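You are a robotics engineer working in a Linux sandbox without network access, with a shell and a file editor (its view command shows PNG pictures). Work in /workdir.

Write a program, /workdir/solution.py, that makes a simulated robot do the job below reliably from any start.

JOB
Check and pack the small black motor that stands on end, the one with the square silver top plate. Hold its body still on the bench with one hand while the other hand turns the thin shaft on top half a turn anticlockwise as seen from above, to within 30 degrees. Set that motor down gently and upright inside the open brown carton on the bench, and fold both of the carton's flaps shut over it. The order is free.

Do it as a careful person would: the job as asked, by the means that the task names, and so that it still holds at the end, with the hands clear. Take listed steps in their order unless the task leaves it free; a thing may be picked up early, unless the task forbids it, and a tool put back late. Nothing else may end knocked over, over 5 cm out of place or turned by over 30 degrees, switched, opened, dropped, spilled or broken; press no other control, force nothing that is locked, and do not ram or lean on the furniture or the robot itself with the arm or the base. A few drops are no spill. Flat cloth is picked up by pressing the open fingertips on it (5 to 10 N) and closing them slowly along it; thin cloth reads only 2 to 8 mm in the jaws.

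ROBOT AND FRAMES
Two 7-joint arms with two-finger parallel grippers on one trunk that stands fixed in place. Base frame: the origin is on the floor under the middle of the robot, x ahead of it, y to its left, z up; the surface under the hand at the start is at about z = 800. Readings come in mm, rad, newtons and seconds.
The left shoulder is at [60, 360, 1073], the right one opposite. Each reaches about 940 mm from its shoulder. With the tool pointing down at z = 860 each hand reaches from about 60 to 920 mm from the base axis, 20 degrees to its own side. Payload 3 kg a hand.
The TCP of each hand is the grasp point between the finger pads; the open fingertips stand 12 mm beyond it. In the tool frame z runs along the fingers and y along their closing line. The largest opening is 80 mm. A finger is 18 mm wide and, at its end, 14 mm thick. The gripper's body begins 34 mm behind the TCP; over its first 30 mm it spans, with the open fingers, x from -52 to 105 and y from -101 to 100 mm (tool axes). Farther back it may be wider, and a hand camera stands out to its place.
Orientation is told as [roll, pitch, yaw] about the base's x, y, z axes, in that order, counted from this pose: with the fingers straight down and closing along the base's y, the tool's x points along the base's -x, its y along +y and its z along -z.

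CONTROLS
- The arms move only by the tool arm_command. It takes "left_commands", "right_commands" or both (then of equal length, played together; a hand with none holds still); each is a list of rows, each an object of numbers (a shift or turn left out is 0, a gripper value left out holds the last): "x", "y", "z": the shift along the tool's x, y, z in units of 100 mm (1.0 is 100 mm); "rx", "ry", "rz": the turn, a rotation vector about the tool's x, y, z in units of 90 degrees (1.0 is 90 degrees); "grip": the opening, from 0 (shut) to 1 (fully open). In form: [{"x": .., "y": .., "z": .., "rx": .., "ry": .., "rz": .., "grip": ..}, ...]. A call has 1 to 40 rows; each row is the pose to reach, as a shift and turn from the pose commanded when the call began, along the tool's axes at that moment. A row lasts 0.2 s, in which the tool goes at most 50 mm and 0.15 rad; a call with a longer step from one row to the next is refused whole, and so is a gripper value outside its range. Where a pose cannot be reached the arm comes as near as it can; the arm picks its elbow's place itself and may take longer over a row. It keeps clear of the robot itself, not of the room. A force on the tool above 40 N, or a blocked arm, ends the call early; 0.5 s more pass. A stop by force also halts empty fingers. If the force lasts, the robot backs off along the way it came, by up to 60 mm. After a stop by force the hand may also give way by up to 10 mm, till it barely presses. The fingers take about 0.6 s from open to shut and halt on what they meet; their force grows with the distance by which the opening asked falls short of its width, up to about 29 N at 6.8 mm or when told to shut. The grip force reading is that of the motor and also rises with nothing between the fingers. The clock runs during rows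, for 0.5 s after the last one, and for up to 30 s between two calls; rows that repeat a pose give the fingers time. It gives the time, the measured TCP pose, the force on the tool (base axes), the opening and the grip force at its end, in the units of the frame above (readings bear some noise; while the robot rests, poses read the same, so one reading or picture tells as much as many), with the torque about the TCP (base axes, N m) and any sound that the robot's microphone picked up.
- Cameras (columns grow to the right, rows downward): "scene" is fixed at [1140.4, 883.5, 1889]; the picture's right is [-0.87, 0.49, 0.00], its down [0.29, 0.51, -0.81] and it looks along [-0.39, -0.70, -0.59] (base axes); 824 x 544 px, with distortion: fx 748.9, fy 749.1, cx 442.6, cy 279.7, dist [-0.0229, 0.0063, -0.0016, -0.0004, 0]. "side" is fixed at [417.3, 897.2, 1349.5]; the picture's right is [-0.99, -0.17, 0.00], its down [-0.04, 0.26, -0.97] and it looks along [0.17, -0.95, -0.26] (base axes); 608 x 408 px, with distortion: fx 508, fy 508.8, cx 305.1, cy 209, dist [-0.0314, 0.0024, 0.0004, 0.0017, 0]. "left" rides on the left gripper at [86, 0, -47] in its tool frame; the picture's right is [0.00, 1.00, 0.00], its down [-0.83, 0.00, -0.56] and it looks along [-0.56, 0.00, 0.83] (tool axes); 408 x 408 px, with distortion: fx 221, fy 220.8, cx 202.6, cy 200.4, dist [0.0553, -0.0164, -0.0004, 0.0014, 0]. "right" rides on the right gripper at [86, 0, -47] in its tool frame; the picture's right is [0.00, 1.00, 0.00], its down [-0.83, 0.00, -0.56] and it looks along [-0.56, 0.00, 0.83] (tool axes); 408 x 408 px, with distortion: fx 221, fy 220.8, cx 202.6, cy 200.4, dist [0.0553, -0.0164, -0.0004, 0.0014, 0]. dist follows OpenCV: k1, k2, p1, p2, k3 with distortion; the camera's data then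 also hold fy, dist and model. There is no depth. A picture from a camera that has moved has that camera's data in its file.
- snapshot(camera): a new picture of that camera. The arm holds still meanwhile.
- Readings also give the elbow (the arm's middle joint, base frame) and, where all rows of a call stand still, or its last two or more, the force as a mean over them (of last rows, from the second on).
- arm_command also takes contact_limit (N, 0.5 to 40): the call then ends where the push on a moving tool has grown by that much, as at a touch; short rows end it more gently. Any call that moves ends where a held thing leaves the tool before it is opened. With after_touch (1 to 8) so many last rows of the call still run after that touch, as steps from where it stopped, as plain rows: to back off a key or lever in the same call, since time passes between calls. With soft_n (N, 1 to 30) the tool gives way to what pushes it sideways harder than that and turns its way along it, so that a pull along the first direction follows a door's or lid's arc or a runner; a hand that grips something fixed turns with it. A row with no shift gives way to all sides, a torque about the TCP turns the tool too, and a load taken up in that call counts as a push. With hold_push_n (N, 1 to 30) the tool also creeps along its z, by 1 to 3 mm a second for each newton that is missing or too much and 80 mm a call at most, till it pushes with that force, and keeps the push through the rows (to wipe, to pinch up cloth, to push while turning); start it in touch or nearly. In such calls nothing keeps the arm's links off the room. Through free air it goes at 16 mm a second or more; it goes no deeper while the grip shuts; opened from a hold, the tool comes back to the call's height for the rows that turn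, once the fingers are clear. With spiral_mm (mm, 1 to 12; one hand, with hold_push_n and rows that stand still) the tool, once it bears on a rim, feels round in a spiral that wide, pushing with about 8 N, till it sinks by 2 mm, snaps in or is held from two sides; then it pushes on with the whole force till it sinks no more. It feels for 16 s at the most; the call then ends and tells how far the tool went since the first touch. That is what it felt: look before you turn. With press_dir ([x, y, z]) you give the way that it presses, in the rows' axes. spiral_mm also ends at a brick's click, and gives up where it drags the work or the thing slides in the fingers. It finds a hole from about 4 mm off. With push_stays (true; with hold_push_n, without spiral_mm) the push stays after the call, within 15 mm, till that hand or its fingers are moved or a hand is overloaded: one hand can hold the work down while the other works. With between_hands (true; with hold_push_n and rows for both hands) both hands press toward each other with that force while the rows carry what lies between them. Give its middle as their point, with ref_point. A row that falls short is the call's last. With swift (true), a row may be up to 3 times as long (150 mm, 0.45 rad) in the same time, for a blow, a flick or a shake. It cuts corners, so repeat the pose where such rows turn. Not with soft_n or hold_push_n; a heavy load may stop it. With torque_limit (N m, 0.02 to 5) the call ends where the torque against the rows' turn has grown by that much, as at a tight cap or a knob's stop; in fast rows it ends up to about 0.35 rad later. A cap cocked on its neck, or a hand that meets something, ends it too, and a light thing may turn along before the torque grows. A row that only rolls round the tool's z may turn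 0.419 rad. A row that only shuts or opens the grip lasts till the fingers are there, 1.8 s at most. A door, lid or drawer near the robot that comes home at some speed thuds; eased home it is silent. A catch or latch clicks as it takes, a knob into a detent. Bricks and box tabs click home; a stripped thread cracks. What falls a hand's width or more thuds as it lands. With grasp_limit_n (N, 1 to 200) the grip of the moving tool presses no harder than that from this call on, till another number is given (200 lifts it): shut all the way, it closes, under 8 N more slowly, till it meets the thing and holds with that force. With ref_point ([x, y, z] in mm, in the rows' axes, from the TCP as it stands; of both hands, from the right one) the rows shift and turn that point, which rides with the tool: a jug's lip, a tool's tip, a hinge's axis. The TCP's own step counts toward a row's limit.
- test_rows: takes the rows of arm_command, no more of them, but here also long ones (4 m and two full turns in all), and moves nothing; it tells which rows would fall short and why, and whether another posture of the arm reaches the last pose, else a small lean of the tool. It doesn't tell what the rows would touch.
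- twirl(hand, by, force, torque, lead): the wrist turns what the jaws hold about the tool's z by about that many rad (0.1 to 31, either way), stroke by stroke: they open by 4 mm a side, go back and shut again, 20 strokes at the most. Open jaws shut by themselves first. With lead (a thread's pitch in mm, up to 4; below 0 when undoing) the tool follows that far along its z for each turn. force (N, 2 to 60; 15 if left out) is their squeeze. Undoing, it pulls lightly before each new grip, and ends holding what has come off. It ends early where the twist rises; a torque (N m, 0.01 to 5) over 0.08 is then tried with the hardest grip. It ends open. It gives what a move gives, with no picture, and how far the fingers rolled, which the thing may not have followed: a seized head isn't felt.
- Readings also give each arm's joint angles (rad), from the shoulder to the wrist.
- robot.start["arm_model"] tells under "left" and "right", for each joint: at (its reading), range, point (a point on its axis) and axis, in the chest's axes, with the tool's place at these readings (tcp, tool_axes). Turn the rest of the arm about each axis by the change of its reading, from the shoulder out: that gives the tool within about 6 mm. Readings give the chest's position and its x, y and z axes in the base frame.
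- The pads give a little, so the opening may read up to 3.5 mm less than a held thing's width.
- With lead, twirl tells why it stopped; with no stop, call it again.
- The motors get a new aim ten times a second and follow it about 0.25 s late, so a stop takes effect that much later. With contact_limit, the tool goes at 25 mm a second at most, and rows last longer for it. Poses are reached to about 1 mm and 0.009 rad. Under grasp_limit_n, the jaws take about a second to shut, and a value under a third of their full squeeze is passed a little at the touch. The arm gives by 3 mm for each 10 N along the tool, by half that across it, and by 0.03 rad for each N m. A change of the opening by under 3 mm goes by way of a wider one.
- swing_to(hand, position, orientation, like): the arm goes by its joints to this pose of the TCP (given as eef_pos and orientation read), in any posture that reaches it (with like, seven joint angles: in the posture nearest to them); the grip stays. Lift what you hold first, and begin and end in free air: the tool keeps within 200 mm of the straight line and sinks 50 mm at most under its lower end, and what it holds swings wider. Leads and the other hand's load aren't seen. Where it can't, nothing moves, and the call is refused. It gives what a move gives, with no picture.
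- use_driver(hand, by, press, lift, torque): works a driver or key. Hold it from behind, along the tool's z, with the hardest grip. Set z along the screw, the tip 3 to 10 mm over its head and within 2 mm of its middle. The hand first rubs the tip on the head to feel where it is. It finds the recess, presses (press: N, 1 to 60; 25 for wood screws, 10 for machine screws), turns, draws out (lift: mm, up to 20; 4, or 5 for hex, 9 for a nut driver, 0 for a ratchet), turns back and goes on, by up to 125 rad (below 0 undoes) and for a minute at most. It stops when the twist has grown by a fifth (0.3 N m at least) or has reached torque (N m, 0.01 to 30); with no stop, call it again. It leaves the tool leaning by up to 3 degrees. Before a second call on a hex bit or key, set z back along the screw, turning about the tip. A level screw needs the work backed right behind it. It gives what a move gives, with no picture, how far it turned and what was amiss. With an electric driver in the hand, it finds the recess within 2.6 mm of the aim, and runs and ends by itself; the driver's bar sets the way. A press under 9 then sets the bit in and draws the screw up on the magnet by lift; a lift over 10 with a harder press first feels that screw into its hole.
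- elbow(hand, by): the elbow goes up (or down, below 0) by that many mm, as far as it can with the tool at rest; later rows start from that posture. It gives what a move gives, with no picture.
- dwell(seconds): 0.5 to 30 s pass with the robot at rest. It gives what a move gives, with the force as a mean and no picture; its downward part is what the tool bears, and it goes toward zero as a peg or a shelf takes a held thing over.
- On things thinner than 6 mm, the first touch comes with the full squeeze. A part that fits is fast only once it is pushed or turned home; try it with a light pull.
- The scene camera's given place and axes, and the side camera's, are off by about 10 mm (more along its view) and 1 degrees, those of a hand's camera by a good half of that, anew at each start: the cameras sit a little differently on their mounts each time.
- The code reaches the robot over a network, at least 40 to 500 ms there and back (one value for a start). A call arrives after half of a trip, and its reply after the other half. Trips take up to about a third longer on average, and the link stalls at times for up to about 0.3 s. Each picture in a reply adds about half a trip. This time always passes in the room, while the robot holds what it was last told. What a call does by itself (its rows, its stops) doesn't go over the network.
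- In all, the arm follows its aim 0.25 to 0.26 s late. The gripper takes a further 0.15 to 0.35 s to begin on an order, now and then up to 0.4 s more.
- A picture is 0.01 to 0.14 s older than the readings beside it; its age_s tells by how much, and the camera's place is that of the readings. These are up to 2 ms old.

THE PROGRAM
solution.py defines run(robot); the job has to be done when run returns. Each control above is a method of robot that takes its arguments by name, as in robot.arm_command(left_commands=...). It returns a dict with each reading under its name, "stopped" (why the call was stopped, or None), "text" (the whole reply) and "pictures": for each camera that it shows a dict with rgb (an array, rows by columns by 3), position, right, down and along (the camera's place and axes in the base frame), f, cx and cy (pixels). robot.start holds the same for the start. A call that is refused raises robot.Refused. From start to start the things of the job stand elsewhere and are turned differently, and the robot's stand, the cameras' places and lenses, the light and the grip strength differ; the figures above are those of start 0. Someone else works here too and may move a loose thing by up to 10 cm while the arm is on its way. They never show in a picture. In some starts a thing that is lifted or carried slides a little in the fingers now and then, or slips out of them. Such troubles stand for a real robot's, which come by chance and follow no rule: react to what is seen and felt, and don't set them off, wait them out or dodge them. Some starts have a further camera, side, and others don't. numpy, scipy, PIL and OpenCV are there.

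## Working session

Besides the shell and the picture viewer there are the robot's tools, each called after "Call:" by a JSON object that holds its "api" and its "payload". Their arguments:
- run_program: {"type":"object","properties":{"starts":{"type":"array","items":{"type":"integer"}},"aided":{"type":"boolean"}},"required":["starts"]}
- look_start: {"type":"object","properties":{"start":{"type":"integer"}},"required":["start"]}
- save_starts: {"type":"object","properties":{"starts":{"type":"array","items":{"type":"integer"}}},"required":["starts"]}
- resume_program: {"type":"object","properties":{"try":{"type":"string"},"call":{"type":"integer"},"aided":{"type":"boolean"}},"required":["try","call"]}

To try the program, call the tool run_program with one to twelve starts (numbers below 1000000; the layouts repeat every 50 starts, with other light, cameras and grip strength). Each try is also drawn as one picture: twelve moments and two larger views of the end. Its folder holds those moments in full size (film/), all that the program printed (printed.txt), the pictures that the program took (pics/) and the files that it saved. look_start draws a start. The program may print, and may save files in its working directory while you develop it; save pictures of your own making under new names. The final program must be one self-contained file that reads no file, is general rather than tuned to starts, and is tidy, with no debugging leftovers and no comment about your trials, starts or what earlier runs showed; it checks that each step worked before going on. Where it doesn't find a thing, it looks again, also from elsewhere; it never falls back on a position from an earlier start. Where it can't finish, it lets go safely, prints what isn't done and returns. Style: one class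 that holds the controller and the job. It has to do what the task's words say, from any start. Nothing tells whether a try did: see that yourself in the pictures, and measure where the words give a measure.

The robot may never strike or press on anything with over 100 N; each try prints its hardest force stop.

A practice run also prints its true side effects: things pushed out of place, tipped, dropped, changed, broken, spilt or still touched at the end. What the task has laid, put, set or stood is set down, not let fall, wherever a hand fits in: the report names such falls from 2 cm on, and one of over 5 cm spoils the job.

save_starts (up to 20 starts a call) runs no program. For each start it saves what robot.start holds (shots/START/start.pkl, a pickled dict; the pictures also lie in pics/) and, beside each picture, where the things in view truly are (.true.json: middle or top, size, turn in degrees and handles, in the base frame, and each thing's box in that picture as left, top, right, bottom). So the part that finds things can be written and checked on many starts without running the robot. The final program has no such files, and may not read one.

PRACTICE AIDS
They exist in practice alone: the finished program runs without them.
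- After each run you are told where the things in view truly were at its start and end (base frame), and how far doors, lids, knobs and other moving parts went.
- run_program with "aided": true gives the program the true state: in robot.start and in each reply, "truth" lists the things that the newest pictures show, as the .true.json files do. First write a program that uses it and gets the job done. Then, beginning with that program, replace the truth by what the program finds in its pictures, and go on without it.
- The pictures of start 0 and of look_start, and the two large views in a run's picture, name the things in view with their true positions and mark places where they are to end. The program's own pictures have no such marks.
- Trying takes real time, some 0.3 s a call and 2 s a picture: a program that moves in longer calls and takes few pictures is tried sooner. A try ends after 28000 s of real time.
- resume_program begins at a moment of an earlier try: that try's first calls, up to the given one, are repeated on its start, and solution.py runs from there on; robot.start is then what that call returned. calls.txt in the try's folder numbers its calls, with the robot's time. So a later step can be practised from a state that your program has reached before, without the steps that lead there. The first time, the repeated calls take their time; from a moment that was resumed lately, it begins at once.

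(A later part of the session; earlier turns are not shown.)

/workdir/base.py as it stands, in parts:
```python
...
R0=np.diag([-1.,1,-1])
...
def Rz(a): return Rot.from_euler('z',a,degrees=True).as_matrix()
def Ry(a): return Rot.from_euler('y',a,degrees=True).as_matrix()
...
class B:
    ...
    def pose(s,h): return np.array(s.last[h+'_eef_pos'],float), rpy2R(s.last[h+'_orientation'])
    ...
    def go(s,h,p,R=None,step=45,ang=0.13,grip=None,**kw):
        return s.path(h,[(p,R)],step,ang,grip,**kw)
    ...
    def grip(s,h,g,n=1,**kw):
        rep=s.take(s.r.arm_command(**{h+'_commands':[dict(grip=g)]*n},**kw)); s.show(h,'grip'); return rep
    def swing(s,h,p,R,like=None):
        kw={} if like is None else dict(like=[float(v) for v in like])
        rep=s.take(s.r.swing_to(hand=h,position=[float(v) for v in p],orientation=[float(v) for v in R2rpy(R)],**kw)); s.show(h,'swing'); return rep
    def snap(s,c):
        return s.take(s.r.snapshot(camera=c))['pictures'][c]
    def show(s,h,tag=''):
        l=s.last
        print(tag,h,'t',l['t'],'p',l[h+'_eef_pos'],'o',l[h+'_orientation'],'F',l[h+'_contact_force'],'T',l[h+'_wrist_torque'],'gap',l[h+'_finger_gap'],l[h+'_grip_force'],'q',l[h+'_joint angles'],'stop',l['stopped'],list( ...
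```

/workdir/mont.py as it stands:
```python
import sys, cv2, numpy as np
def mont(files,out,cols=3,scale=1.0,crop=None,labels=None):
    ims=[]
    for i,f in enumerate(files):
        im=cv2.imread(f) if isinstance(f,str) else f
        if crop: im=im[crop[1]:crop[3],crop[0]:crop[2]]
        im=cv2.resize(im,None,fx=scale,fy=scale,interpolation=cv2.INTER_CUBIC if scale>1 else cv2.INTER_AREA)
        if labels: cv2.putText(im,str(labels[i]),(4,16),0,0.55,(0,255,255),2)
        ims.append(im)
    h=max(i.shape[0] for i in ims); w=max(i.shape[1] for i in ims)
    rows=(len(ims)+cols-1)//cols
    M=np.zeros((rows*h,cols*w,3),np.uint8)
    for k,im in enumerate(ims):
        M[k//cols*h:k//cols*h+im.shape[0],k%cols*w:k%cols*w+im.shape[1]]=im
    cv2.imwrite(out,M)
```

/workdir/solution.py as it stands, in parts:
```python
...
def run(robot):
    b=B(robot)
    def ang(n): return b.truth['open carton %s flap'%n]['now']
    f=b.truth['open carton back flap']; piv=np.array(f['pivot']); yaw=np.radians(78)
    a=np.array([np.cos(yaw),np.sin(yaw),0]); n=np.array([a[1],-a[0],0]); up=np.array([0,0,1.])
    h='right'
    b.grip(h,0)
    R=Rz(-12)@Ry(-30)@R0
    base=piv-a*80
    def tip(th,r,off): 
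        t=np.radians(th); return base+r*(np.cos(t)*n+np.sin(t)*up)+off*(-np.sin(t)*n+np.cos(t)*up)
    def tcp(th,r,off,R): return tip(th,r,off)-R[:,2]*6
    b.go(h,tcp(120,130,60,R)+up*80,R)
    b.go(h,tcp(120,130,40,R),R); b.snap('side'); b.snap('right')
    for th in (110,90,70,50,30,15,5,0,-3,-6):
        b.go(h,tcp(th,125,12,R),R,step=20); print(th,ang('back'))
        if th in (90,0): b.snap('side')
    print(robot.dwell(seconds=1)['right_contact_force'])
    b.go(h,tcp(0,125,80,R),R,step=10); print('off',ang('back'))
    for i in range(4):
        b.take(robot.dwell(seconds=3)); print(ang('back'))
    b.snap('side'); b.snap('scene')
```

View /workdir/runs/005_start0/film/11_29s.png

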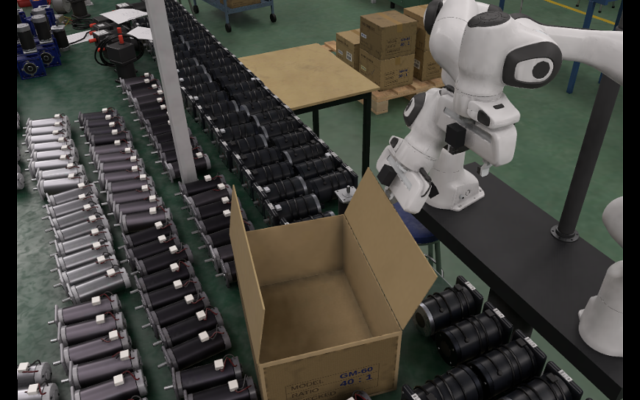

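```bash
cd /workdir; ls runs/005_start0/film runs/005_start0/pics | tr '\n' ' '
```

```text
runs/005_start0/film: 00_0s.png 01_6s.png 02_6s.png 03_11s.png 04_11s.png 05_19s.png 06_19s.png 07_26s.png 08_26s.png 09_29s.png 10_29s.png 11_29s.png  runs/005_start0/pics: 000_left.json 000_left.png 000_right.json 000_right.png 000_scene.json 000_scene.png 000_side.json 000_side.png 004_side.json 004_side.png 005_right.json 005_right.png 009_side.json 009_side.png 017_side.json 017_side.png 028_side.json 028_side.png 029_scene.json 029_scene.png 
```

```bash
cd /workdir; python3 - <<'E'
s=open('base.py').read()
s=s.replace("""        l=s.last
""","""        l=s.last
        known=('t:','left_','right_','chest','left joints','right joints')
        ex=[x for x in l['text'].split('\\n') if not x.startswith(known)]
        if ex: print('   NOTE',ex)
""").replace(",list(l.get('pictures',{})))",")")
open('base.py','w').write(s)
s=open('solution.py').read()
s=s[s.index('def run'):].replace("    h='right'\n","    h='right'\n    b.go('left',[350,480,1330],R0)\n")
open('solution.py','w').write(open('base.py').read()+s)
E
```

```text
(no output)
```

Call:
{"api": "run_program", "payload": {"starts": [0], "aided": true}}

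```text
start 0: the program ran to its end; ended at 36 s after 26 calls; force stops 1, the hardest at 40 N; side effects: none; picture: runs/006_start0/film.png
truly, at the start (base frame, mm): black motor middle [472.0, -313.0, 862.0], turned -4.0 degrees; black motor shaft middle [472.0, -313.0, 940.0], turned to 0.0 degrees (shut 0.0, open 360.0); open carton top [770.0, 30.0, 804.0], turned 78.0 degrees; open carton back flap middle [587.0, 69.0, 1066.0], turned to 120.1 degrees (shut 0.0, open 190.0); open carton front flap middle [905.0, 1.0, 1075.0], turned to 80.0 degrees (shut 0.0, open 190.0); brake motor middle [441.0, 154.0, 849.0], turned 180.0 degrees
truly, at the end (base frame, mm): black motor middle [472.0, -313.0, 862.0], turned -4.0 degrees; black motor shaft middle [472.0, -313.0, 940.0], turned to 0.0 degrees (shut 0.0, open 360.0); open carton top [770.0, 30.0, 804.0], turned 78.0 degrees; open carton back flap middle [696.0, 46.0, 1002.0], turned to -0.0 degrees (shut 0.0, open 190.0); open carton front flap middle [905.0, 2.0, 1075.0], turned to 80.0 degrees (shut 0.0, open 190.0); open carton middle [770.0, 30.0, 900.0], turned 78.0 degrees; slim motor middle [832.0, -251.0, 833.0], turned -6.0 degrees; brake motor middle [623.0, -288.0, 849.0], turned -1.0 degrees; slim motor middle [840.0, -326.0, 833.0], turned -4.0 degrees; slim motor middle [1045.0, -36.0, 833.0], turned 4.0 degrees; slim motor middle [1040.0, -105.0, 833.0], turned 3.0 degrees; slim motor middle [1048.0, 49.0, 833.0], turned -10.0 degrees; brake motor middle [441.0, 154.0, 849.0], turned 180.0 degrees; slim motor middle [1051.0, -173.0, 833.0], turned 3.0 degrees; slim motor middle [1039.0, 118.0, 833.0], turned -8.0 degrees; slim motor middle [837.0, 288.0, 833.0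], turned 5.0 degrees
truly, parts that move: black motor shaft turns from 0 (shut) to 360 (open) degrees: 0 at the start, 0 to 0 on the way, 0 at the end; open carton back flap turns from 0 (shut) to 190 (open) degrees: 120.1 at the start, -0 to 120.1 on the way, -0 at the end; open carton front flap turns from 0 (shut) to 190 (open) degrees: 80 at the start, 80 to 80 on the way, 80 at the end
, 2.054, -0.555, 0.84, 1.241] stop None
110 109.6
go right t 9.6 p [592.0, -14.9, 1131.9] o [0.0, -0.522, -0.21] F [-0.2, -0.1, 0.8] T [0.01, -0.05, -0.06] gap 0.0 22.5 q [0.096, 0.073, 0.571, 1.948, -0.581, 0.864, 1.194] stop None
90 89.2
go right t 10.8 p [633.8, -22.4, 1128.5] o [0.0, -0.522, -0.21] F [-0.3, -0.6, -0.3] T [-0.01, 0.0, -0.03] gap 0.0 22.5 q [0.093, 0.176, 0.545, 1.84, -0.627, 0.873, 1.166] stop None
70 69.4
go right t 11.9 p [673.2, -30.9, 1111.4] o [0.0, -0.524, -0.21] F [-0.4, -0.3, 0.3] T [0.01, 0.01, 0.03] gap 0.0 22.9 q [0.096, 0.284, 0.511, 1.749, -0.675, 0.86, 1.152] stop None
50 49.6
go right t 13.1 p [703.9, -38.0, 1079.9] o [0.0, -0.524, -0.21] F [0.1, 0.0, 1.0] T [0.02, 0.02, 0.01] gap 0.0 21.7 q [0.106, 0.384, 0.475, 1.691, -0.728, 0.824, 1.159] stop None
30 30.7
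go right t 14.0 p [718.4, -40.9, 1050.9] o [0.0, -0.524, -0.21] F [0.0, 1.1, 0.8] T [0.0, 0.0, -0.03] gap 0.0 22.3 q [0.12, 0.447, 0.447, 1.67, -0.768, 0.785, 1.18] stop None
15 14.7
go right t 15.2 p [724.1, -43.1, 1029.7] o [0.0, -0.524, -0.201] F [0.8, 0.1, -0.1] T [0.03, 0.01, -0.01] gap 0.0 22.5 q [0.126, 0.48, 0.428, 1.672, -0.794, 0.75, 1.194] stop None
5 4.8
   NOTE ['heard: thud', 'stops so far: 1, the hardest at 40 N', 'stopped in row 1 (right hand): the force on the tool passed its limit at 40 N (the readings are from after the stop); the commanded pose is now the measured one']
go right t 16.2 p [725.5, -42.9, 1019.6] o [0.0, -0.525, -0.209] F [0.1, 0.1, -0.1] T [0.04, 0.01, 0.04] gap 14.0 0.7 q [0.134, 0.496, 0.415, 1.67, -0.81, 0.742, 1.216] stop stopped in row 1 (right hand): the force on the tool passed its limit at 40 N (the readings are from after the stop); the commanded pose is now the measured one
0 -0.0
   NOTE ['stops so far: 1, the hardest at 40 N']
go right t 17.0 p [725.8, -42.8, 1019.4] o [0.002, -0.529, -0.211] F [-5.3, -2.6, 10.9] T [-0.08, 0.04, 0.0] gap 0.0 0.4 q [0.138, 0.497, 0.414, 1.67, -0.813, 0.738, 1.22] stop None
-3 -0.0
   NOTE ['stops so far: 1, the hardest at 40 N']
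go right t 17.8 p [725.8, -42.7, 1019.1] o [0.002, -0.531, -0.209] F [-5.7, -4.8, 31.0] T [-0.03, 0.17, 0.0] gap 0.0 0.1 q [0.14, 0.499, 0.41, 1.67, -0.817, 0.735, 1.222] stop None
-6 -0.0
[-5.6, -4.5, 30.7]
   NOTE ['stops so far: 1, the hardest at 40 N']
go right t 21.3 p [727.8, -43.0, 1068.3] o [-0.003, -0.508, -0.208] F [0.5, 0.7, -0.4] T [0.04, 0.0, 0.02] gap 0.0 0.1 q [0.126, 0.454, 0.442, 1.611, -0.719, 0.833, 1.119] stop None
off -0.0
-0.0
-0.0
-0.0
-0.0
```

```bash
cd /workdir; cat $(ls -d runs/* | tail -1)/printed.txt | cut -c1-220 | head -12
```

```text
go left t 2.4 p [349.7, 480.0, 1330.8] o [-0.002, 0.0, 0.0] F [1.3, -0.5, 0.8] T [0.04, 0.02, 0.01] gap 80.1 0.1 q [0.131, -0.716, -0.291, 2.007, -0.194, 1.824, -0.141] stop None
grip right t 4.0 p [447.1, -188.4, 1353.8] o [0.0, 0.0, 0.0] F [0.7, 0.4, -0.3] T [-0.02, 0.04, 0.04] gap 0.0 22.3 q [0.199, -0.33, 0.162, 1.681, 0.054, 1.785, 0.365] stop None
go right t 6.2 p [488.7, 8.8, 1170.9] o [0.0, -0.524, -0.209] F [0.1, 0.0, -1.1] T [0.01, -0.02, 0.01] gap 0.0 22.4 q [0.168, -0.178, 0.616, 2.086, -0.414, 0.948, 1.203] stop None
go right t 7.1 p [505.8, 4.2, 1098.5] o [0.0, -0.525, -0.211] F [-0.5, 0.4, -0.4] T [0.02, 0.01, -0.01] gap 0.0 22.5 q [0.138, -0.077, 0.625, 2.173, -0.55, 0.801, 1.321] stop None
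go right t 8.4 p [551.2, -6.0, 1121.0] o [0.0, -0.522, -0.21] F [0.5, -0.1, 1.1] T [0.02, 0.02, -0.03] gap 0.0 22.1 q [0.112, -0.009, 0.595, 2.054, -0.555, 0.84, 1.241] stop None
110 109.6
go right t 9.6 p [592.0, -14.9, 1131.9] o [0.0, -0.522, -0.21] F [-0.2, -0.1, 0.8] T [0.01, -0.05, -0.06] gap 0.0 22.5 q [0.096, 0.073, 0.571, 1.948, -0.581, 0.864, 1.194] stop None
90 89.2
go right t 10.8 p [633.8, -22.4, 1128.5] o [0.0, -0.522, -0.21] F [-0.3, -0.6, -0.3] T [-0.01, 0.0, -0.03] gap 0.0 22.5 q [0.093, 0.176, 0.545, 1.84, -0.627, 0.873, 1.166] stop None
70 69.4
go right t 11.9 p [673.2, -30.9, 1111.4] o [0.0, -0.524, -0.21] F [-0.4, -0.3, 0.3] T [0.01, 0.01, 0.03] gap 0.0 22.9 q [0.096, 0.284, 0.511, 1.749, -0.675, 0.86, 1.152] stop None
50 49.6
```

```bash
cd /workdir; cat > kin.py <<'E'
import numpy as np, pickle
from base import *
def rotm(a,t):
    K=np.array([[0,-a[2],a[1]],[a[2],0,-a[0]],[-a[1],a[0],0]]); return np.eye(3)+np.sin(t)*K+(1-np.cos(t))*K@K
class Arm:
    def __init__(s,start,h):
        m=start['arm_model'][h]; c=np.array(start['chest position'])
        s.at=np.array(m['at']); s.lim=np.array(m['range']); s.P=np.array(m['point'])+c; s.A=np.array(m['axis']); s.A/=np.linalg.norm(s.A,axis=1)[:,None]
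        s.tcp=np.array(m['tcp'])+c; s.R=np.array(m['tool_axes']).T
    def fk(s,q):
        R=np.eye(3); t=np.zeros(3); P=[];A=[]
        for i in range(7):
            P.append(R@s.P[i]+t); A.append(R@s.A[i])
            Q=rotm(s.A[i],q[i]-s.at[i]); t=t+R@(s.P[i]-Q@s.P[i]); R=R@Q
        return R@s.tcp+t,R@s.R,np.array(P),np.array(A)
    def ik(s,p,R,q0,it=60,pull=0.0,qref=None):
        q=np.array(q0,float)
        for k in range(it):
            t,Q,P,A=s.fk(q)
            e=np.r_[(p-t)/300,Rot.from_matrix(R@Q.T).as_rotvec()]
            if np.abs(e).max()<3e-4 and not pull: return q,True
            J=np.vstack([np.cross(A,t-P).T/300,A.T])
            Jp=J.T@np.linalg.inv(J@J.T+1e-3*np.eye(6))
            d=Jp@e
            d*=min(1,0.4/np.abs(d).max())
            q=np.clip(q+d,s.lim[:,0]+.02,s.lim[:,1]-.02)
        return q,np.abs(e).max()<3e-3
def sideR(psi,al):
    z=np.array([np.cos(np.radians(psi))*np.cos(np.radians(al)),np.sin(np.radians(psi))*np.cos(np.radians(al)),-np.sin(np.radians(al))])
    y=np.cross(z,[0,0,1.]); y/=np.linalg.norm(y); x=np.cross(y,z)
    return np.c_[x,y,z]
if __name__=='__main__':
    st=pickle.load(open('shots/0/start.pkl','rb')); L=Arm(st,'left'); Rr=Arm(st,'right')
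    print(L.fk([0.539, 0.71, 0.483, 1.983, -0.077, -0.311, -0.353])[0], Rr.fk([0.126, 0.48, 0.428, 1.672, -0.794, 0.75, 1.194])[0])
    rng=np.random.default_rng(0); np.set_printoptions(precision=2,suppress=True,linewidth=200)
    for psi in (-30,-50,-70):
        R=sideR(psi,10); print('psi',psi,R[:,0])
        sols=[]
        for k in range(150):
            q,ok=L.ik(np.array([420,-280,855.]),R,rng.uniform(L.lim[:,0],L.lim[:,1]))
            if ok:
                P=L.fk(q)[2]; mar=np.minimum(q-L.lim[:,0],L.lim[:,1]-q).min()
                sols.append((P[3][2],q,P[3],P[4],mar))
        sols.sort(key=lambda x:-x[0]); last=[]
        for z,q,e,w,mar in sols:
            if any(np.abs(q-l).max()<0.35 for l in last) or z<1000: continue
            last.append(q); print(q,'elbow',e.round(),'wrist',w.round(),round(mar,2))
E
python3 kin.py
```

```text
[ 451.94414216 -255.0280971   912.99905391] [ 723.78249253  -42.24944954 1029.88704122]
psi -30 [ 0.15 -0.09  0.98]
[ 1.23  0.76 -0.06  1.8  -2.3   0.93 -0.4 ] elbow [ 157.  100. 1245.] wrist [ 273. -156.  971.] 0.56
[-2.23 -0.78 -2.84  1.83 -2.42  1.07 -0.53] elbow [ 212.  126. 1242.] wrist [ 277. -146.  966.] 0.02
[ 0.76  0.82  0.46  1.84 -2.48  1.14 -0.6 ] elbow [ 238.  139. 1234.] wrist [ 279. -141.  963.] 0.38
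[ 1.61  0.85 -0.5   1.76 -2.16  0.74 -0.24] elbow [  88.   74. 1228.] wrist [ 267. -167.  975.] 0.7
[-1.48 -0.87  2.58  1.76 -2.14  0.7  -0.22] elbow [  78.   71. 1223.] wrist [ 266. -169.  976.] 0.28
[-2.69 -0.99 -2.34  1.87 -2.66  1.28 -0.79] elbow [ 300.  177. 1198.] wrist [ 284. -129.  952.] 0.18
[ 0.41  1.03  0.85  1.87 -2.69  1.3  -0.82] elbow [ 309.  184. 1189.] wrist [ 285. -127.  950.] 0.17
[-1.19 -1.11  2.2   1.71 -2.    0.45 -0.04] elbow [  10.   53. 1170.] wrist [ 258. -183.  978.] 0.62
[ 1.98  1.15 -0.99  1.7  -1.98  0.41 -0.01] elbow [   2.   51. 1161.] wrist [ 257. -185.  978.] 0.58
[ 1.93  1.46 -0.84  1.57  1.29 -0.56 -3.04] elbow [   5.   39. 1051.] wrist [ 235. -162.  805.] 0.02
[-1.21 -1.46  2.3   1.57  1.29 -0.56 -3.04] elbow [   5.   39. 1051.] wrist [ 235. -162.  805.] 0.02
[ 2.15  1.69 -1.45  1.59 -1.83 -0.06  0.39] elbow [ -43.   54. 1026.] wrist [ 239. -214.  971.] 0.04
psi -50 [ 0.11 -0.13  0.98]
[ 1.26  0.73 -0.18  1.84 -2.82  0.81 -0.06] elbow [ 156.  105. 1253.] wrist [ 303. -132.  977.] 0.04
[-1.65 -0.78  2.72  1.83 -2.78  0.76  0.09] elbow [ 115.   87. 1243.] wrist [ 293. -140.  977.] 0.08
[ 1.6   0.83 -0.54  1.82 -2.77  0.74  0.17] elbow [  93.   78. 1235.] wrist [ 287. -145.  976.] 0.09
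[-1.3  -0.99  2.33  1.79 -2.74  0.65  0.41] elbow [  37.   60. 1200.] wrist [ 271. -157.  970.] 0.12
[ 1.92  1.06 -0.89  1.78 -2.73  0.62  0.51] elbow [  18.   55. 1182.] wrist [ 265. -162.  967.] 0.13
[-1.03 -1.38  2.    1.74 -2.76  0.48  0.92] elbow [ -39.   50. 1100.] wrist [ 241. -176.  944.] 0.11
[-0.93 -1.67  1.84  1.7  -2.84  0.39  1.32] elbow [ -63.   62. 1020.] wrist [ 226. -182.  912.] 0.02
[ 2.21  1.67 -1.3   1.7  -2.84  0.39  1.33] elbow [ -63.   62. 1018.] wrist [ 226. -182.  912.] 0.02
psi -70 [ 0.06 -0.16  0.98]
[-2.4  -0.75 -2.84  1.84  2.84  0.79 -0.03] elbow [ 246.  158. 1250.] wrist [ 358. -102.  978.] 0.02
[ 0.74  0.75  0.3   1.84  2.84  0.79 -0.04] elbow [ 246.  158. 1250.] wrist [ 359. -102.  978.] 0.03
[ 0.21  1.05  0.88  1.79  2.77  0.64 -0.52] elbow [ 340.  236. 1185.] wrist [396. -86. 966.] 0.09
[-0.08  1.61  1.27  1.72  2.84  0.44 -1.25] elbow [ 380.  307. 1037.] wrist [430. -64. 919.] 0.03
```

```bash
cd /workdir; ls; cat base.py > solution.py; sed -n '/^def rotm/,/^if __name__/p' kin.py | head -n -1 >> solution.py; cat >> solution.py <<'E'
def run(robot):
    b=B(robot); L=Arm(robot.start,'left')
    m=np.array(b.truth['black motor']['centre'])
    b.go('right',[430,-420,1300],R0)
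    R=sideR(-35,10); z=R[:,2]
    g=np.array([m[0],m[1],856.])
    pre=g-z*80+[0,0,200]
    q,ok=L.ik(pre,R,[1.23,0.76,-0.06,1.8,-2.3,0.93,-0.4]); print(q,ok)
    b.swing('left',pre,R,q); b.snap('left'); b.snap('side')
    b.go('left',g-z*80,R); b.snap('left'); b.snap('side')
    b.go('left',g-z*20,R,step=20); b.snap('left')
    b.go('left',g+z*10,R,step=3,contact_limit=2); b.snap('left'); print((b.pose('left')[0]-g)@z)
    print(b.truth['black motor'])
    b.go('left',g-z*4,R,step=5)
    b.grip('left',0,2); b.snap('left'); b.snap('scene')
    print(b.truth['black motor'])
    R=Rz(-90)@R0
    b.go('right',[m[0],m[1],1100],R,grip=0.4); b.snap('right')
    b.go('right',[m[0],m[1],990],R); b.snap('right'); b.snap('side')
    b.go('right',[m[0],m[1],945],R,step=5,contact_limit=3); b.snap('right'); b.snap('left'); b.snap('side')
    b.grip('right',0,2)
    for k in range(4):
        R=Rz(45)@R
        b.go('right',[m[0],m[1],945],R); print(b.truth['black motor shaft']['now'],b.truth['black motor']); b.show('left')
    b.snap('side'); b.snap('left')
E
```

```text
base.py
kin.py
mont.py
pics
runs
shots
solution.py
start0
summ.py
v
```

Call:
{"api": "run_program", "payload": {"starts": [5], "aided": true}}

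```text
start 5: the program ran to its end; ended at 31 s after 31 calls; force stops 0; side effects: motor is still touched; motor shaft is still touched; picture: runs/007_start5/film.png
truly, at the start (base frame, mm): black motor middle [434.0, -291.0, 862.0], turned 7.0 degrees; black motor shaft middle [434.0, -291.0, 940.0], turned to 0.0 degrees (shut 0.0, open 360.0); open carton top [770.0, 30.0, 804.0], turned 78.0 degrees; open carton back flap middle [587.0, 69.0, 1066.0], turned to 120.1 degrees (shut 0.0, open 190.0); open carton front flap middle [905.0, 1.0, 1075.0], turned to 80.0 degrees (shut 0.0, open 190.0); brake motor middle [441.0, 154.0, 849.0], turned 180.0 degrees
truly, at the end (base frame, mm): black motor middle [433.0, -291.0, 863.0], turned 7.0 degrees; black motor shaft middle [434.0, -291.0, 940.0], turned to 180.7 degrees (shut 0.0, open 360.0); open carton top [770.0, 30.0, 804.0], turned 78.0 degrees; open carton back flap middle [587.0, 69.0, 1066.0], turned to 120.1 degrees (shut 0.0, open 190.0); open carton front flap middle [905.0, 1.0, 1075.0], turned to 80.0 degrees (shut 0.0, open 190.0); brake motor middle [441.0, -470.0, 849.0], turned -180.0 degrees; brake motor middle [623.0, -288.0, 849.0], turned -1.0 degrees; brake motor middle [630.0, -396.0, 849.0], turned -3.0 degrees; brake motor middle [625.0, -504.0, 849.0], turned 1.0 degrees; brake motor middle [442.0, -574.0, 849.0], turned -179.0 degrees; brake motor middle [622.0, -612.0, 849.0], turned 0.0 degrees; brake motor middle [439.0, -678.0, 849.0], turned -178.0 degrees; slim motor middle [832.0, -251.0, 833.0], turned -6.0 degrees; slim motor middle [840.0, -326.0, 833.0], turned -4.0 degrees; slim motor middle [840.0, -400.0, 833.0], turned 3.0 degrees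; slim motor middle [837.0, -475.0, 833.0], turned 1.0 degrees
truly, parts that move: black motor shaft turns from 0 (shut) to 360 (open) degrees: 0 at the start, 0 to 180.7 on the way, 180.7 at the end; open carton back flap turns from 0 (shut) to 190 (open) degrees: 120.1 at the start, 120.1 to 120.1 on the way, 120.1 at the end; open carton front flap turns from 0 (shut) to 190 (open) degrees: 80 at the start, 80 to 80 on the way, 80 at the end
1] T [-0.01, 0.01, -0.01] gap 32.3 0.1 q [-0.241, -0.424, 0.435, 2.7, 0.234, 0.846, 1.573] stop None
go right t 20.8 p [432.6, -291.5, 944.5] o [0.0, 0.004, -1.571] F [0.8, -1.0, 0.0] T [-0.02, -0.02, 0.01] gap 32.3 0.1 q [-0.248, -0.328, 0.459, 2.758, 0.23, 0.693, 1.583] stop None
grip right t 22.6 p [433.4, -291.4, 944.5] o [0.0, 0.004, -1.571] F [2.7, 1.1, 0.1] T [-0.04, 0.0, 0.03] gap 9.9 28.0 q [-0.248, -0.326, 0.461, 2.756, 0.23, 0.691, 1.583] stop None
go right t 24.5 p [433.8, -291.2, 944.5] o [0.0, 0.0, -0.786] F [1.3, 0.7, -0.1] T [0.13, 0.09, -0.02] gap 9.9 28.0 q [-0.124, -0.309, 0.328, 2.758, 0.157, 0.684, 0.852] stop None
45.6 {'name': 'black motor', 'centre': [433.0, -291.0, 862.0], 'size': [66.0, 66.0, 125.0], 'yaw': 7.0, 'tilt': 0, 'foot_top_z': [800.0, 925.0]}
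 left t 24.5 p [430.5, -289.2, 857.3] o [0.005, 1.401, 2.536] F [-2.0, 0.7, 0.4] T [0.11, -0.16, -0.07] gap 63.1 27.6 q [1.162, 0.77, -0.021, 1.77, -2.443, 0.895, -0.365] stop None
go right t 26.5 p [433.8, -290.8, 944.8] o [0.0, 0.002, 0.004] F [0.0, -0.3, 1.2] T [0.15, 0.04, 0.02] gap 9.9 27.6 q [-0.003, -0.298, 0.201, 2.758, 0.093, 0.681, 0.11] stop None
90.8 {'name': 'black motor', 'centre': [433.0, -291.0, 862.0], 'size': [66.0, 66.0, 125.0], 'yaw': 7.0, 'tilt': 0, 'foot_top_z': [800.0, 925.0]}
 left t 26.5 p [430.5, -289.2, 857.3] o [0.003, 1.401, 2.536] F [-2.0, 1.1, -0.4] T [-0.05, -0.02, -0.12] gap 63.1 27.9 q [1.162, 0.77, -0.021, 1.77, -2.442, 0.895, -0.367] stop None
go right t 28.5 p [433.7, -290.4, 944.8] o [-0.002, 0.002, 0.787] F [-0.9, -0.7, -0.5] T [0.07, 0.0, -0.01] gap 9.9 27.4 q [0.112, -0.295, 0.077, 2.759, 0.033, 0.677, -0.627] stop None
135.8 {'name': 'black motor', 'centre': [433.0, -291.0, 862.0], 'size': [66.0, 66.0, 125.0], 'yaw': 7.0, 'tilt': 0, 'foot_top_z': [800.0, 925.0]}
 left t 28.5 p [430.5, -289.2, 857.3] o [0.003, 1.401, 2.536] F [-2.1, 0.7, -0.2] T [0.08, -0.04, -0.03] gap 63.1 28.0 q [1.162, 0.77, -0.021, 1.77, -2.442, 0.895, -0.367] stop None
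go right t 30.4 p [433.6, -290.6, 944.9] o [0.002, -0.001, 1.567] F [-0.8, 1.6, -2.4] T [0.04, 0.1, -0.02] gap 9.7 27.9 q [0.229, -0.295, -0.049, 2.759, -0.021, 0.679, -1.37] stop None
180.7 {'name': 'black motor', 'centre': [433.0, -291.0, 863.0], 'size': [66.0, 66.0, 125.0], 'yaw': 7.0, 'tilt': 0, 'foot_top_z': [800.0, 925.0]}
 left t 30.4 p [430.6, -289.3, 857.4] o [0.0, 1.401, 2.533] F [-1.5, 0.1, 0.6] T [0.06, -0.07, 0.02] gap 63.1 28.1 q [1.162, 0.77, -0.021, 1.768, -2.442, 0.895, -0.368] stop None
```

```bash
cd /workdir; cat $(ls -d runs/* | tail -1)/printed.txt | cut -c1-240 | head -24
```

```text
go right t 1.4 p [431.4, -422.0, 1298.6] o [0.004, 0.0, 0.002] F [0.4, 0.0, -0.1] T [-0.06, 0.03, -0.01] gap 80.0 0.0 q [0.009, -0.527, -0.12, 2.0, -0.058, 1.665, -0.103] stop None
[ 1.26044569  0.20420603 -0.07801721  2.08517888 -2.22510699  0.73321687
 -0.63953113] True
swing left t 5.2 p [369.6, -246.0, 1070.0] o [0.005, 1.398, 2.538] F [0.5, 0.1, -0.5] T [0.0, 0.01, 0.01] gap 79.9 0.0 q [1.178, 0.204, 0.009, 2.086, -2.227, 0.749, -0.649] stop None
go left t 6.9 p [367.6, -246.5, 869.4] o [0.023, 1.398, 2.55] F [0.3, -0.7, -0.4] T [-0.01, 0.02, -0.01] gap 79.9 0.1 q [1.23, 0.607, -0.002, 2.039, -2.405, 1.007, -0.325] stop None
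go left t 8.4 p [419.9, -279.4, 859.3] o [-0.033, 1.393, 2.499] F [0.1, 0.2, -0.4] T [0.05, 0.0, 0.0] gap 79.9 0.1 q [1.175, 0.733, -0.021, 1.827, -2.436, 0.909, -0.365] stop None
   NOTE ["stopped in row 9 (left hand): the force on the tool changed by as much as was asked; the commanded pose now lies on the row's line, as far along as the tool got"]
go left t 10.8 p [434.5, -289.9, 856.1] o [-0.032, 1.393, 2.499] F [-1.3, 1.4, -0.2] T [0.0, 0.02, -0.02] gap 79.9 0.1 q [1.159, 0.775, -0.023, 1.758, -2.443, 0.881, -0.375] stop stopped in row 9 (left hand): the force on the tool changed b
-0.23535994932089616
{'name': 'black motor', 'centre': [434.0, -291.0, 862.0], 'size': [66.0, 66.0, 125.0], 'yaw': 7.0, 'tilt': 0, 'foot_top_z': [800.0, 925.0]}
go left t 11.7 p [431.0, -289.5, 857.2] o [0.033, 1.401, 2.562] F [-0.6, -0.1, -0.4] T [0.01, -0.02, -0.01] gap 79.9 0.1 q [1.161, 0.77, -0.019, 1.768, -2.445, 0.894, -0.361] stop None
grip left t 13.5 p [431.0, -289.4, 857.2] o [0.028, 1.402, 2.56] F [0.4, -0.1, -0.2] T [0.05, 0.03, 0.0] gap 63.6 28.4 q [1.162, 0.77, -0.021, 1.768, -2.443, 0.895, -0.363] stop None
{'name': 'black motor', 'centre': [434.0, -291.0, 862.0], 'size': [66.0, 66.0, 125.0], 'yaw': 7.0, 'tilt': 0, 'foot_top_z': [800.0, 925.0]}
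go right t 17.0 p [433.6, -289.7, 1100.9] o [0.0, -0.002, -1.571] F [0.6, 0.5, 0.1] T [-0.03, 0.0, 0.02] gap 32.3 0.0 q [-0.236, -0.585, 0.372, 2.52, 0.216, 1.182, 1.567] stop None
go right t 18.3 p [436.3, -291.5, 989.9] o [-0.002, 0.0, -1.571] F [0.3, 1.2, -1.1] T [-0.01, 0.01, -0.01] gap 32.3 0.1 q [-0.241, -0.424, 0.435, 2.7, 0.234, 0.846, 1.573] stop None
go right t 20.8 p [432.6, -291.5, 944.5] o [0.0, 0.004, -1.571] F [0.8, -1.0, 0.0] T [-0.02, -0.02, 0.01] gap 32.3 0.1 q [-0.248, -0.328, 0.459, 2.758, 0.23, 0.693, 1.583] stop None
grip right t 22.6 p [433.4, -291.4, 944.5] o [0.0, 0.004, -1.571] F [2.7, 1.1, 0.1] T [-0.04, 0.0, 0.03] gap 9.9 28.0 q [-0.248, -0.326, 0.461, 2.756, 0.23, 0.691, 1.583] stop None
go right t 24.5 p [433.8, -291.2, 944.5] o [0.0, 0.0, -0.786] F [1.3, 0.7, -0.1] T [0.13, 0.09, -0.02] gap 9.9 28.0 q [-0.124, -0.309, 0.328, 2.758, 0.157, 0.684, 0.852] stop None
45.6 {'name': 'black motor', 'centre': [433.0, -291.0, 862.0], 'size': [66.0, 66.0, 125.0], 'yaw': 7.0, 'tilt': 0, 'foot_top_z': [800.0, 925.0]}
 left t 24.5 p [430.5, -289.2, 857.3] o [0.005, 1.401, 2.536] F [-2.0, 0.7, 0.4] T [0.11, -0.16, -0.07] gap 63.1 27.6 q [1.162, 0.77, -0.021, 1.77, -2.443, 0.895, -0.365] stop None
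go right t 26.5 p [433.8, -290.8, 944.8] o [0.0, 0.002, 0.004] F [0.0, -0.3, 1.2] T [0.15, 0.04, 0.02] gap 9.9 27.6 q [-0.003, -0.298, 0.201, 2.758, 0.093, 0.681, 0.11] stop None
90.8 {'name': 'black motor', 'centre': [433.0, -291.0, 862.0], 'size': [66.0, 66.0, 125.0], 'yaw': 7.0, 'tilt': 0, 'foot_top_z': [800.0, 925.0]}
 left t 26.5 p [430.5, -289.2, 857.3] o [0.003, 1.401, 2.536] F [-2.0, 1.1, -0.4] T [-0.05, -0.02, -0.12] gap 63.1 27.9 q [1.162, 0.77, -0.021, 1.77, -2.442, 0.895, -0.367] stop None
go right t 28.5 p [433.7, -290.4, 944.8] o [-0.002, 0.002, 0.787] F [-0.9, -0.7, -0.5] T [0.07, 0.0, -0.01] gap 9.9 27.4 q [0.112, -0.295, 0.077, 2.759, 0.033, 0.677, -0.627] stop None
```

```bash
cd /workdir; python3 -c "
from mont import *
import glob
F=sorted(glob.glob('runs/007_start5/pics/*.png')); F=[f for f in F if '000_' not in f]; print([f[-13:] for f in F])
mont([f for f in F if 'left' in f or 'right' in f],'v/a.png',4,1.0)
mont([f for f in F if 'side' in f or 'scene' in f][-4:],'v/b.png',2,1.0)
"
```

```text
['/004_left.png', '/005_side.png', '/007_left.png', '/008_side.png', '/010_left.png', '/013_left.png', '/016_left.png', '017_scene.png', '019_right.png', '021_right.png', '/022_side.png', '025_right.png', '/026_left.png', '/027_side.png', '/034_side.png', '/035_left.png']
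```

View /workdir/v/a.png

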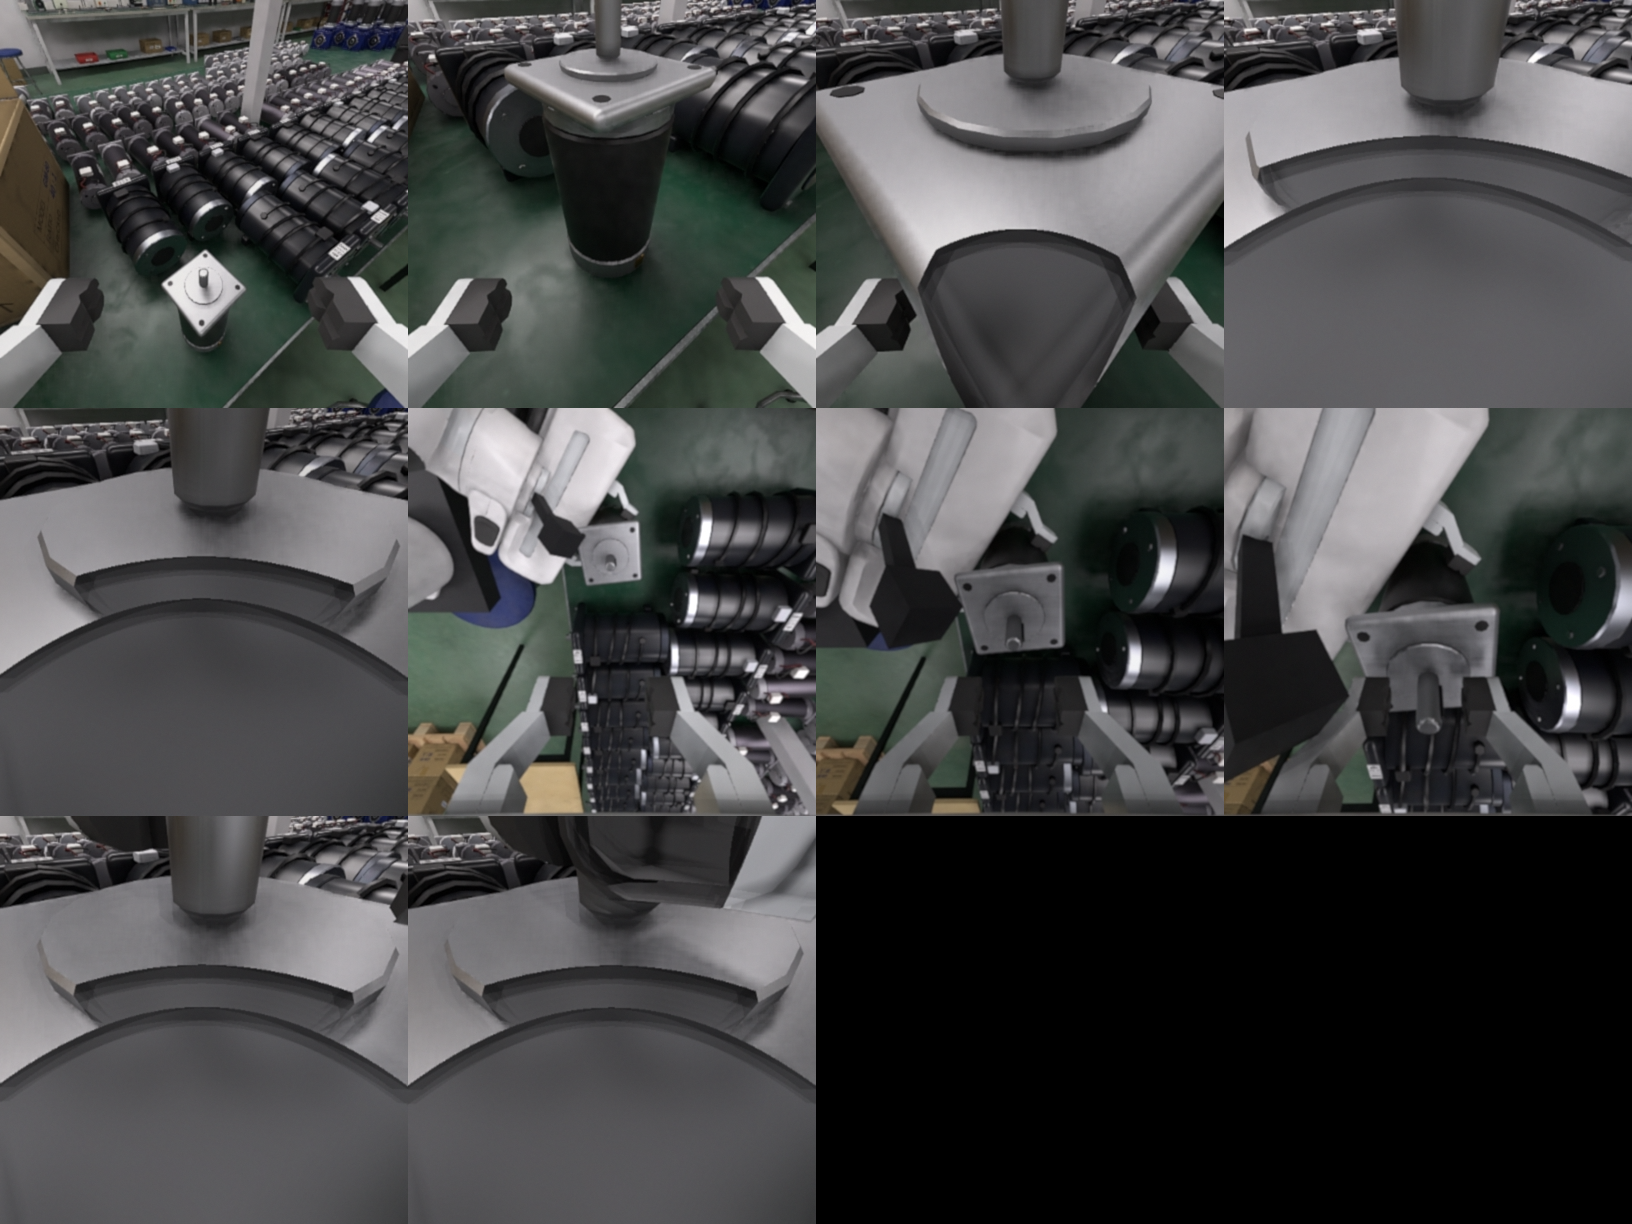

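View /workdir/v/b.png

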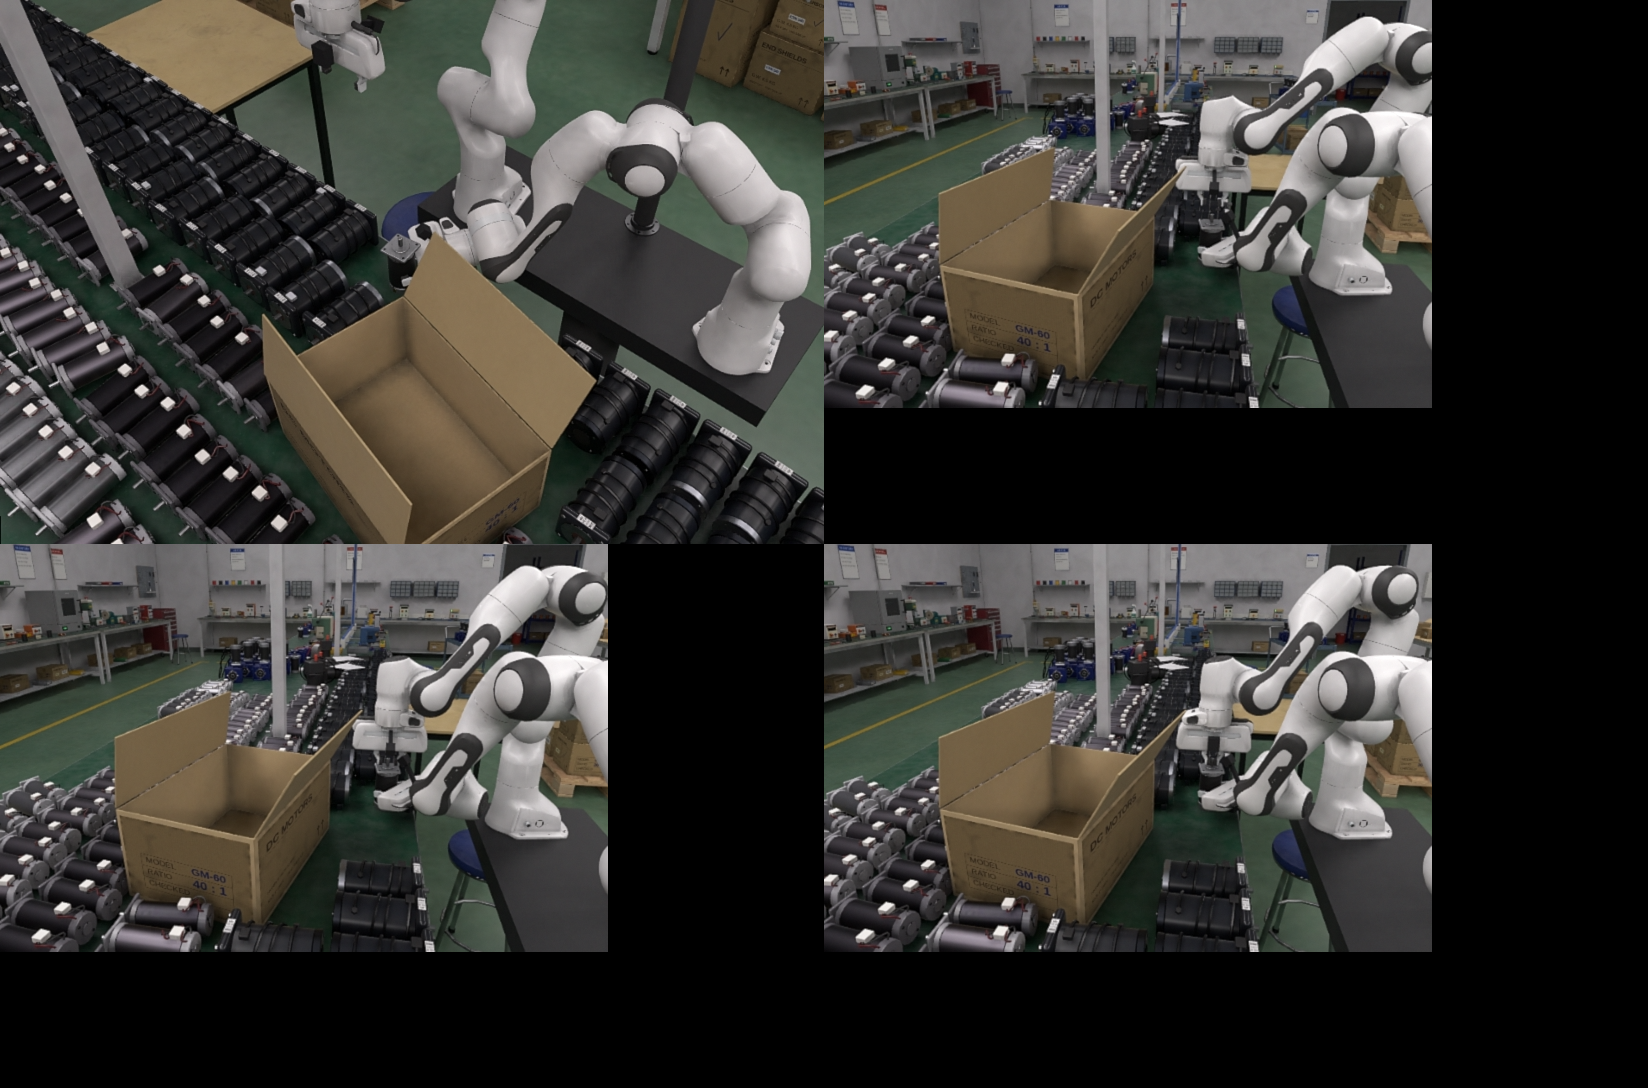

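```bash
cd /workdir; cat base.py > solution.py; sed -n '/^def rotm/,/^if __name__/p' kin.py | head -n -1 >> solution.py; cat >> solution.py <<'E'
def run(robot):
    b=B(robot)
    m=np.array(b.truth['black motor']['centre']); yaw=b.truth['black motor']['yaw']
    # right camera looks at the left hand
    b.go('left',[450,150,1200],R0)
    R=Rz(90)@Ry(-50)@R0
    b.go('right',[450,-130,1380],R)
    for a in (0,-45,-90,-135,90):
        b.go('left',[450,150,1200],Rz(a)@R0); b.snap('right')
    b.go('left',[350,480,1330],R0)
    R=Rz(yaw)@R0
    b.go('right',[m[0],m[1],1150],R)
    b.go('right',[m[0],m[1],945],R)
    b.go('right',[m[0],m[1],905],R,step=2,contact_limit=3)
    b.go('right',[m[0],m[1],924],R)
    b.grip('right',0,2); b.snap('right')
    b.go('right',[m[0],m[1],945],R,step=10); print(robot.dwell(seconds=1)['text']); print(b.truth['black motor']); b.snap('right')
    b.go('right',[m[0],m[1],1050],R); print(b.truth['black motor']); b.snap('right')
    b.go('right',[m[0],m[1],932],R)
    b.go('right',[m[0],m[1],915],R,step=1.5,contact_limit=5); print(b.truth['black motor'])
    b.grip('right',1,2)
    b.go('right',[m[0],m[1],1050],R); print(b.truth['black motor'])
E
```

```text
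(no output)
```

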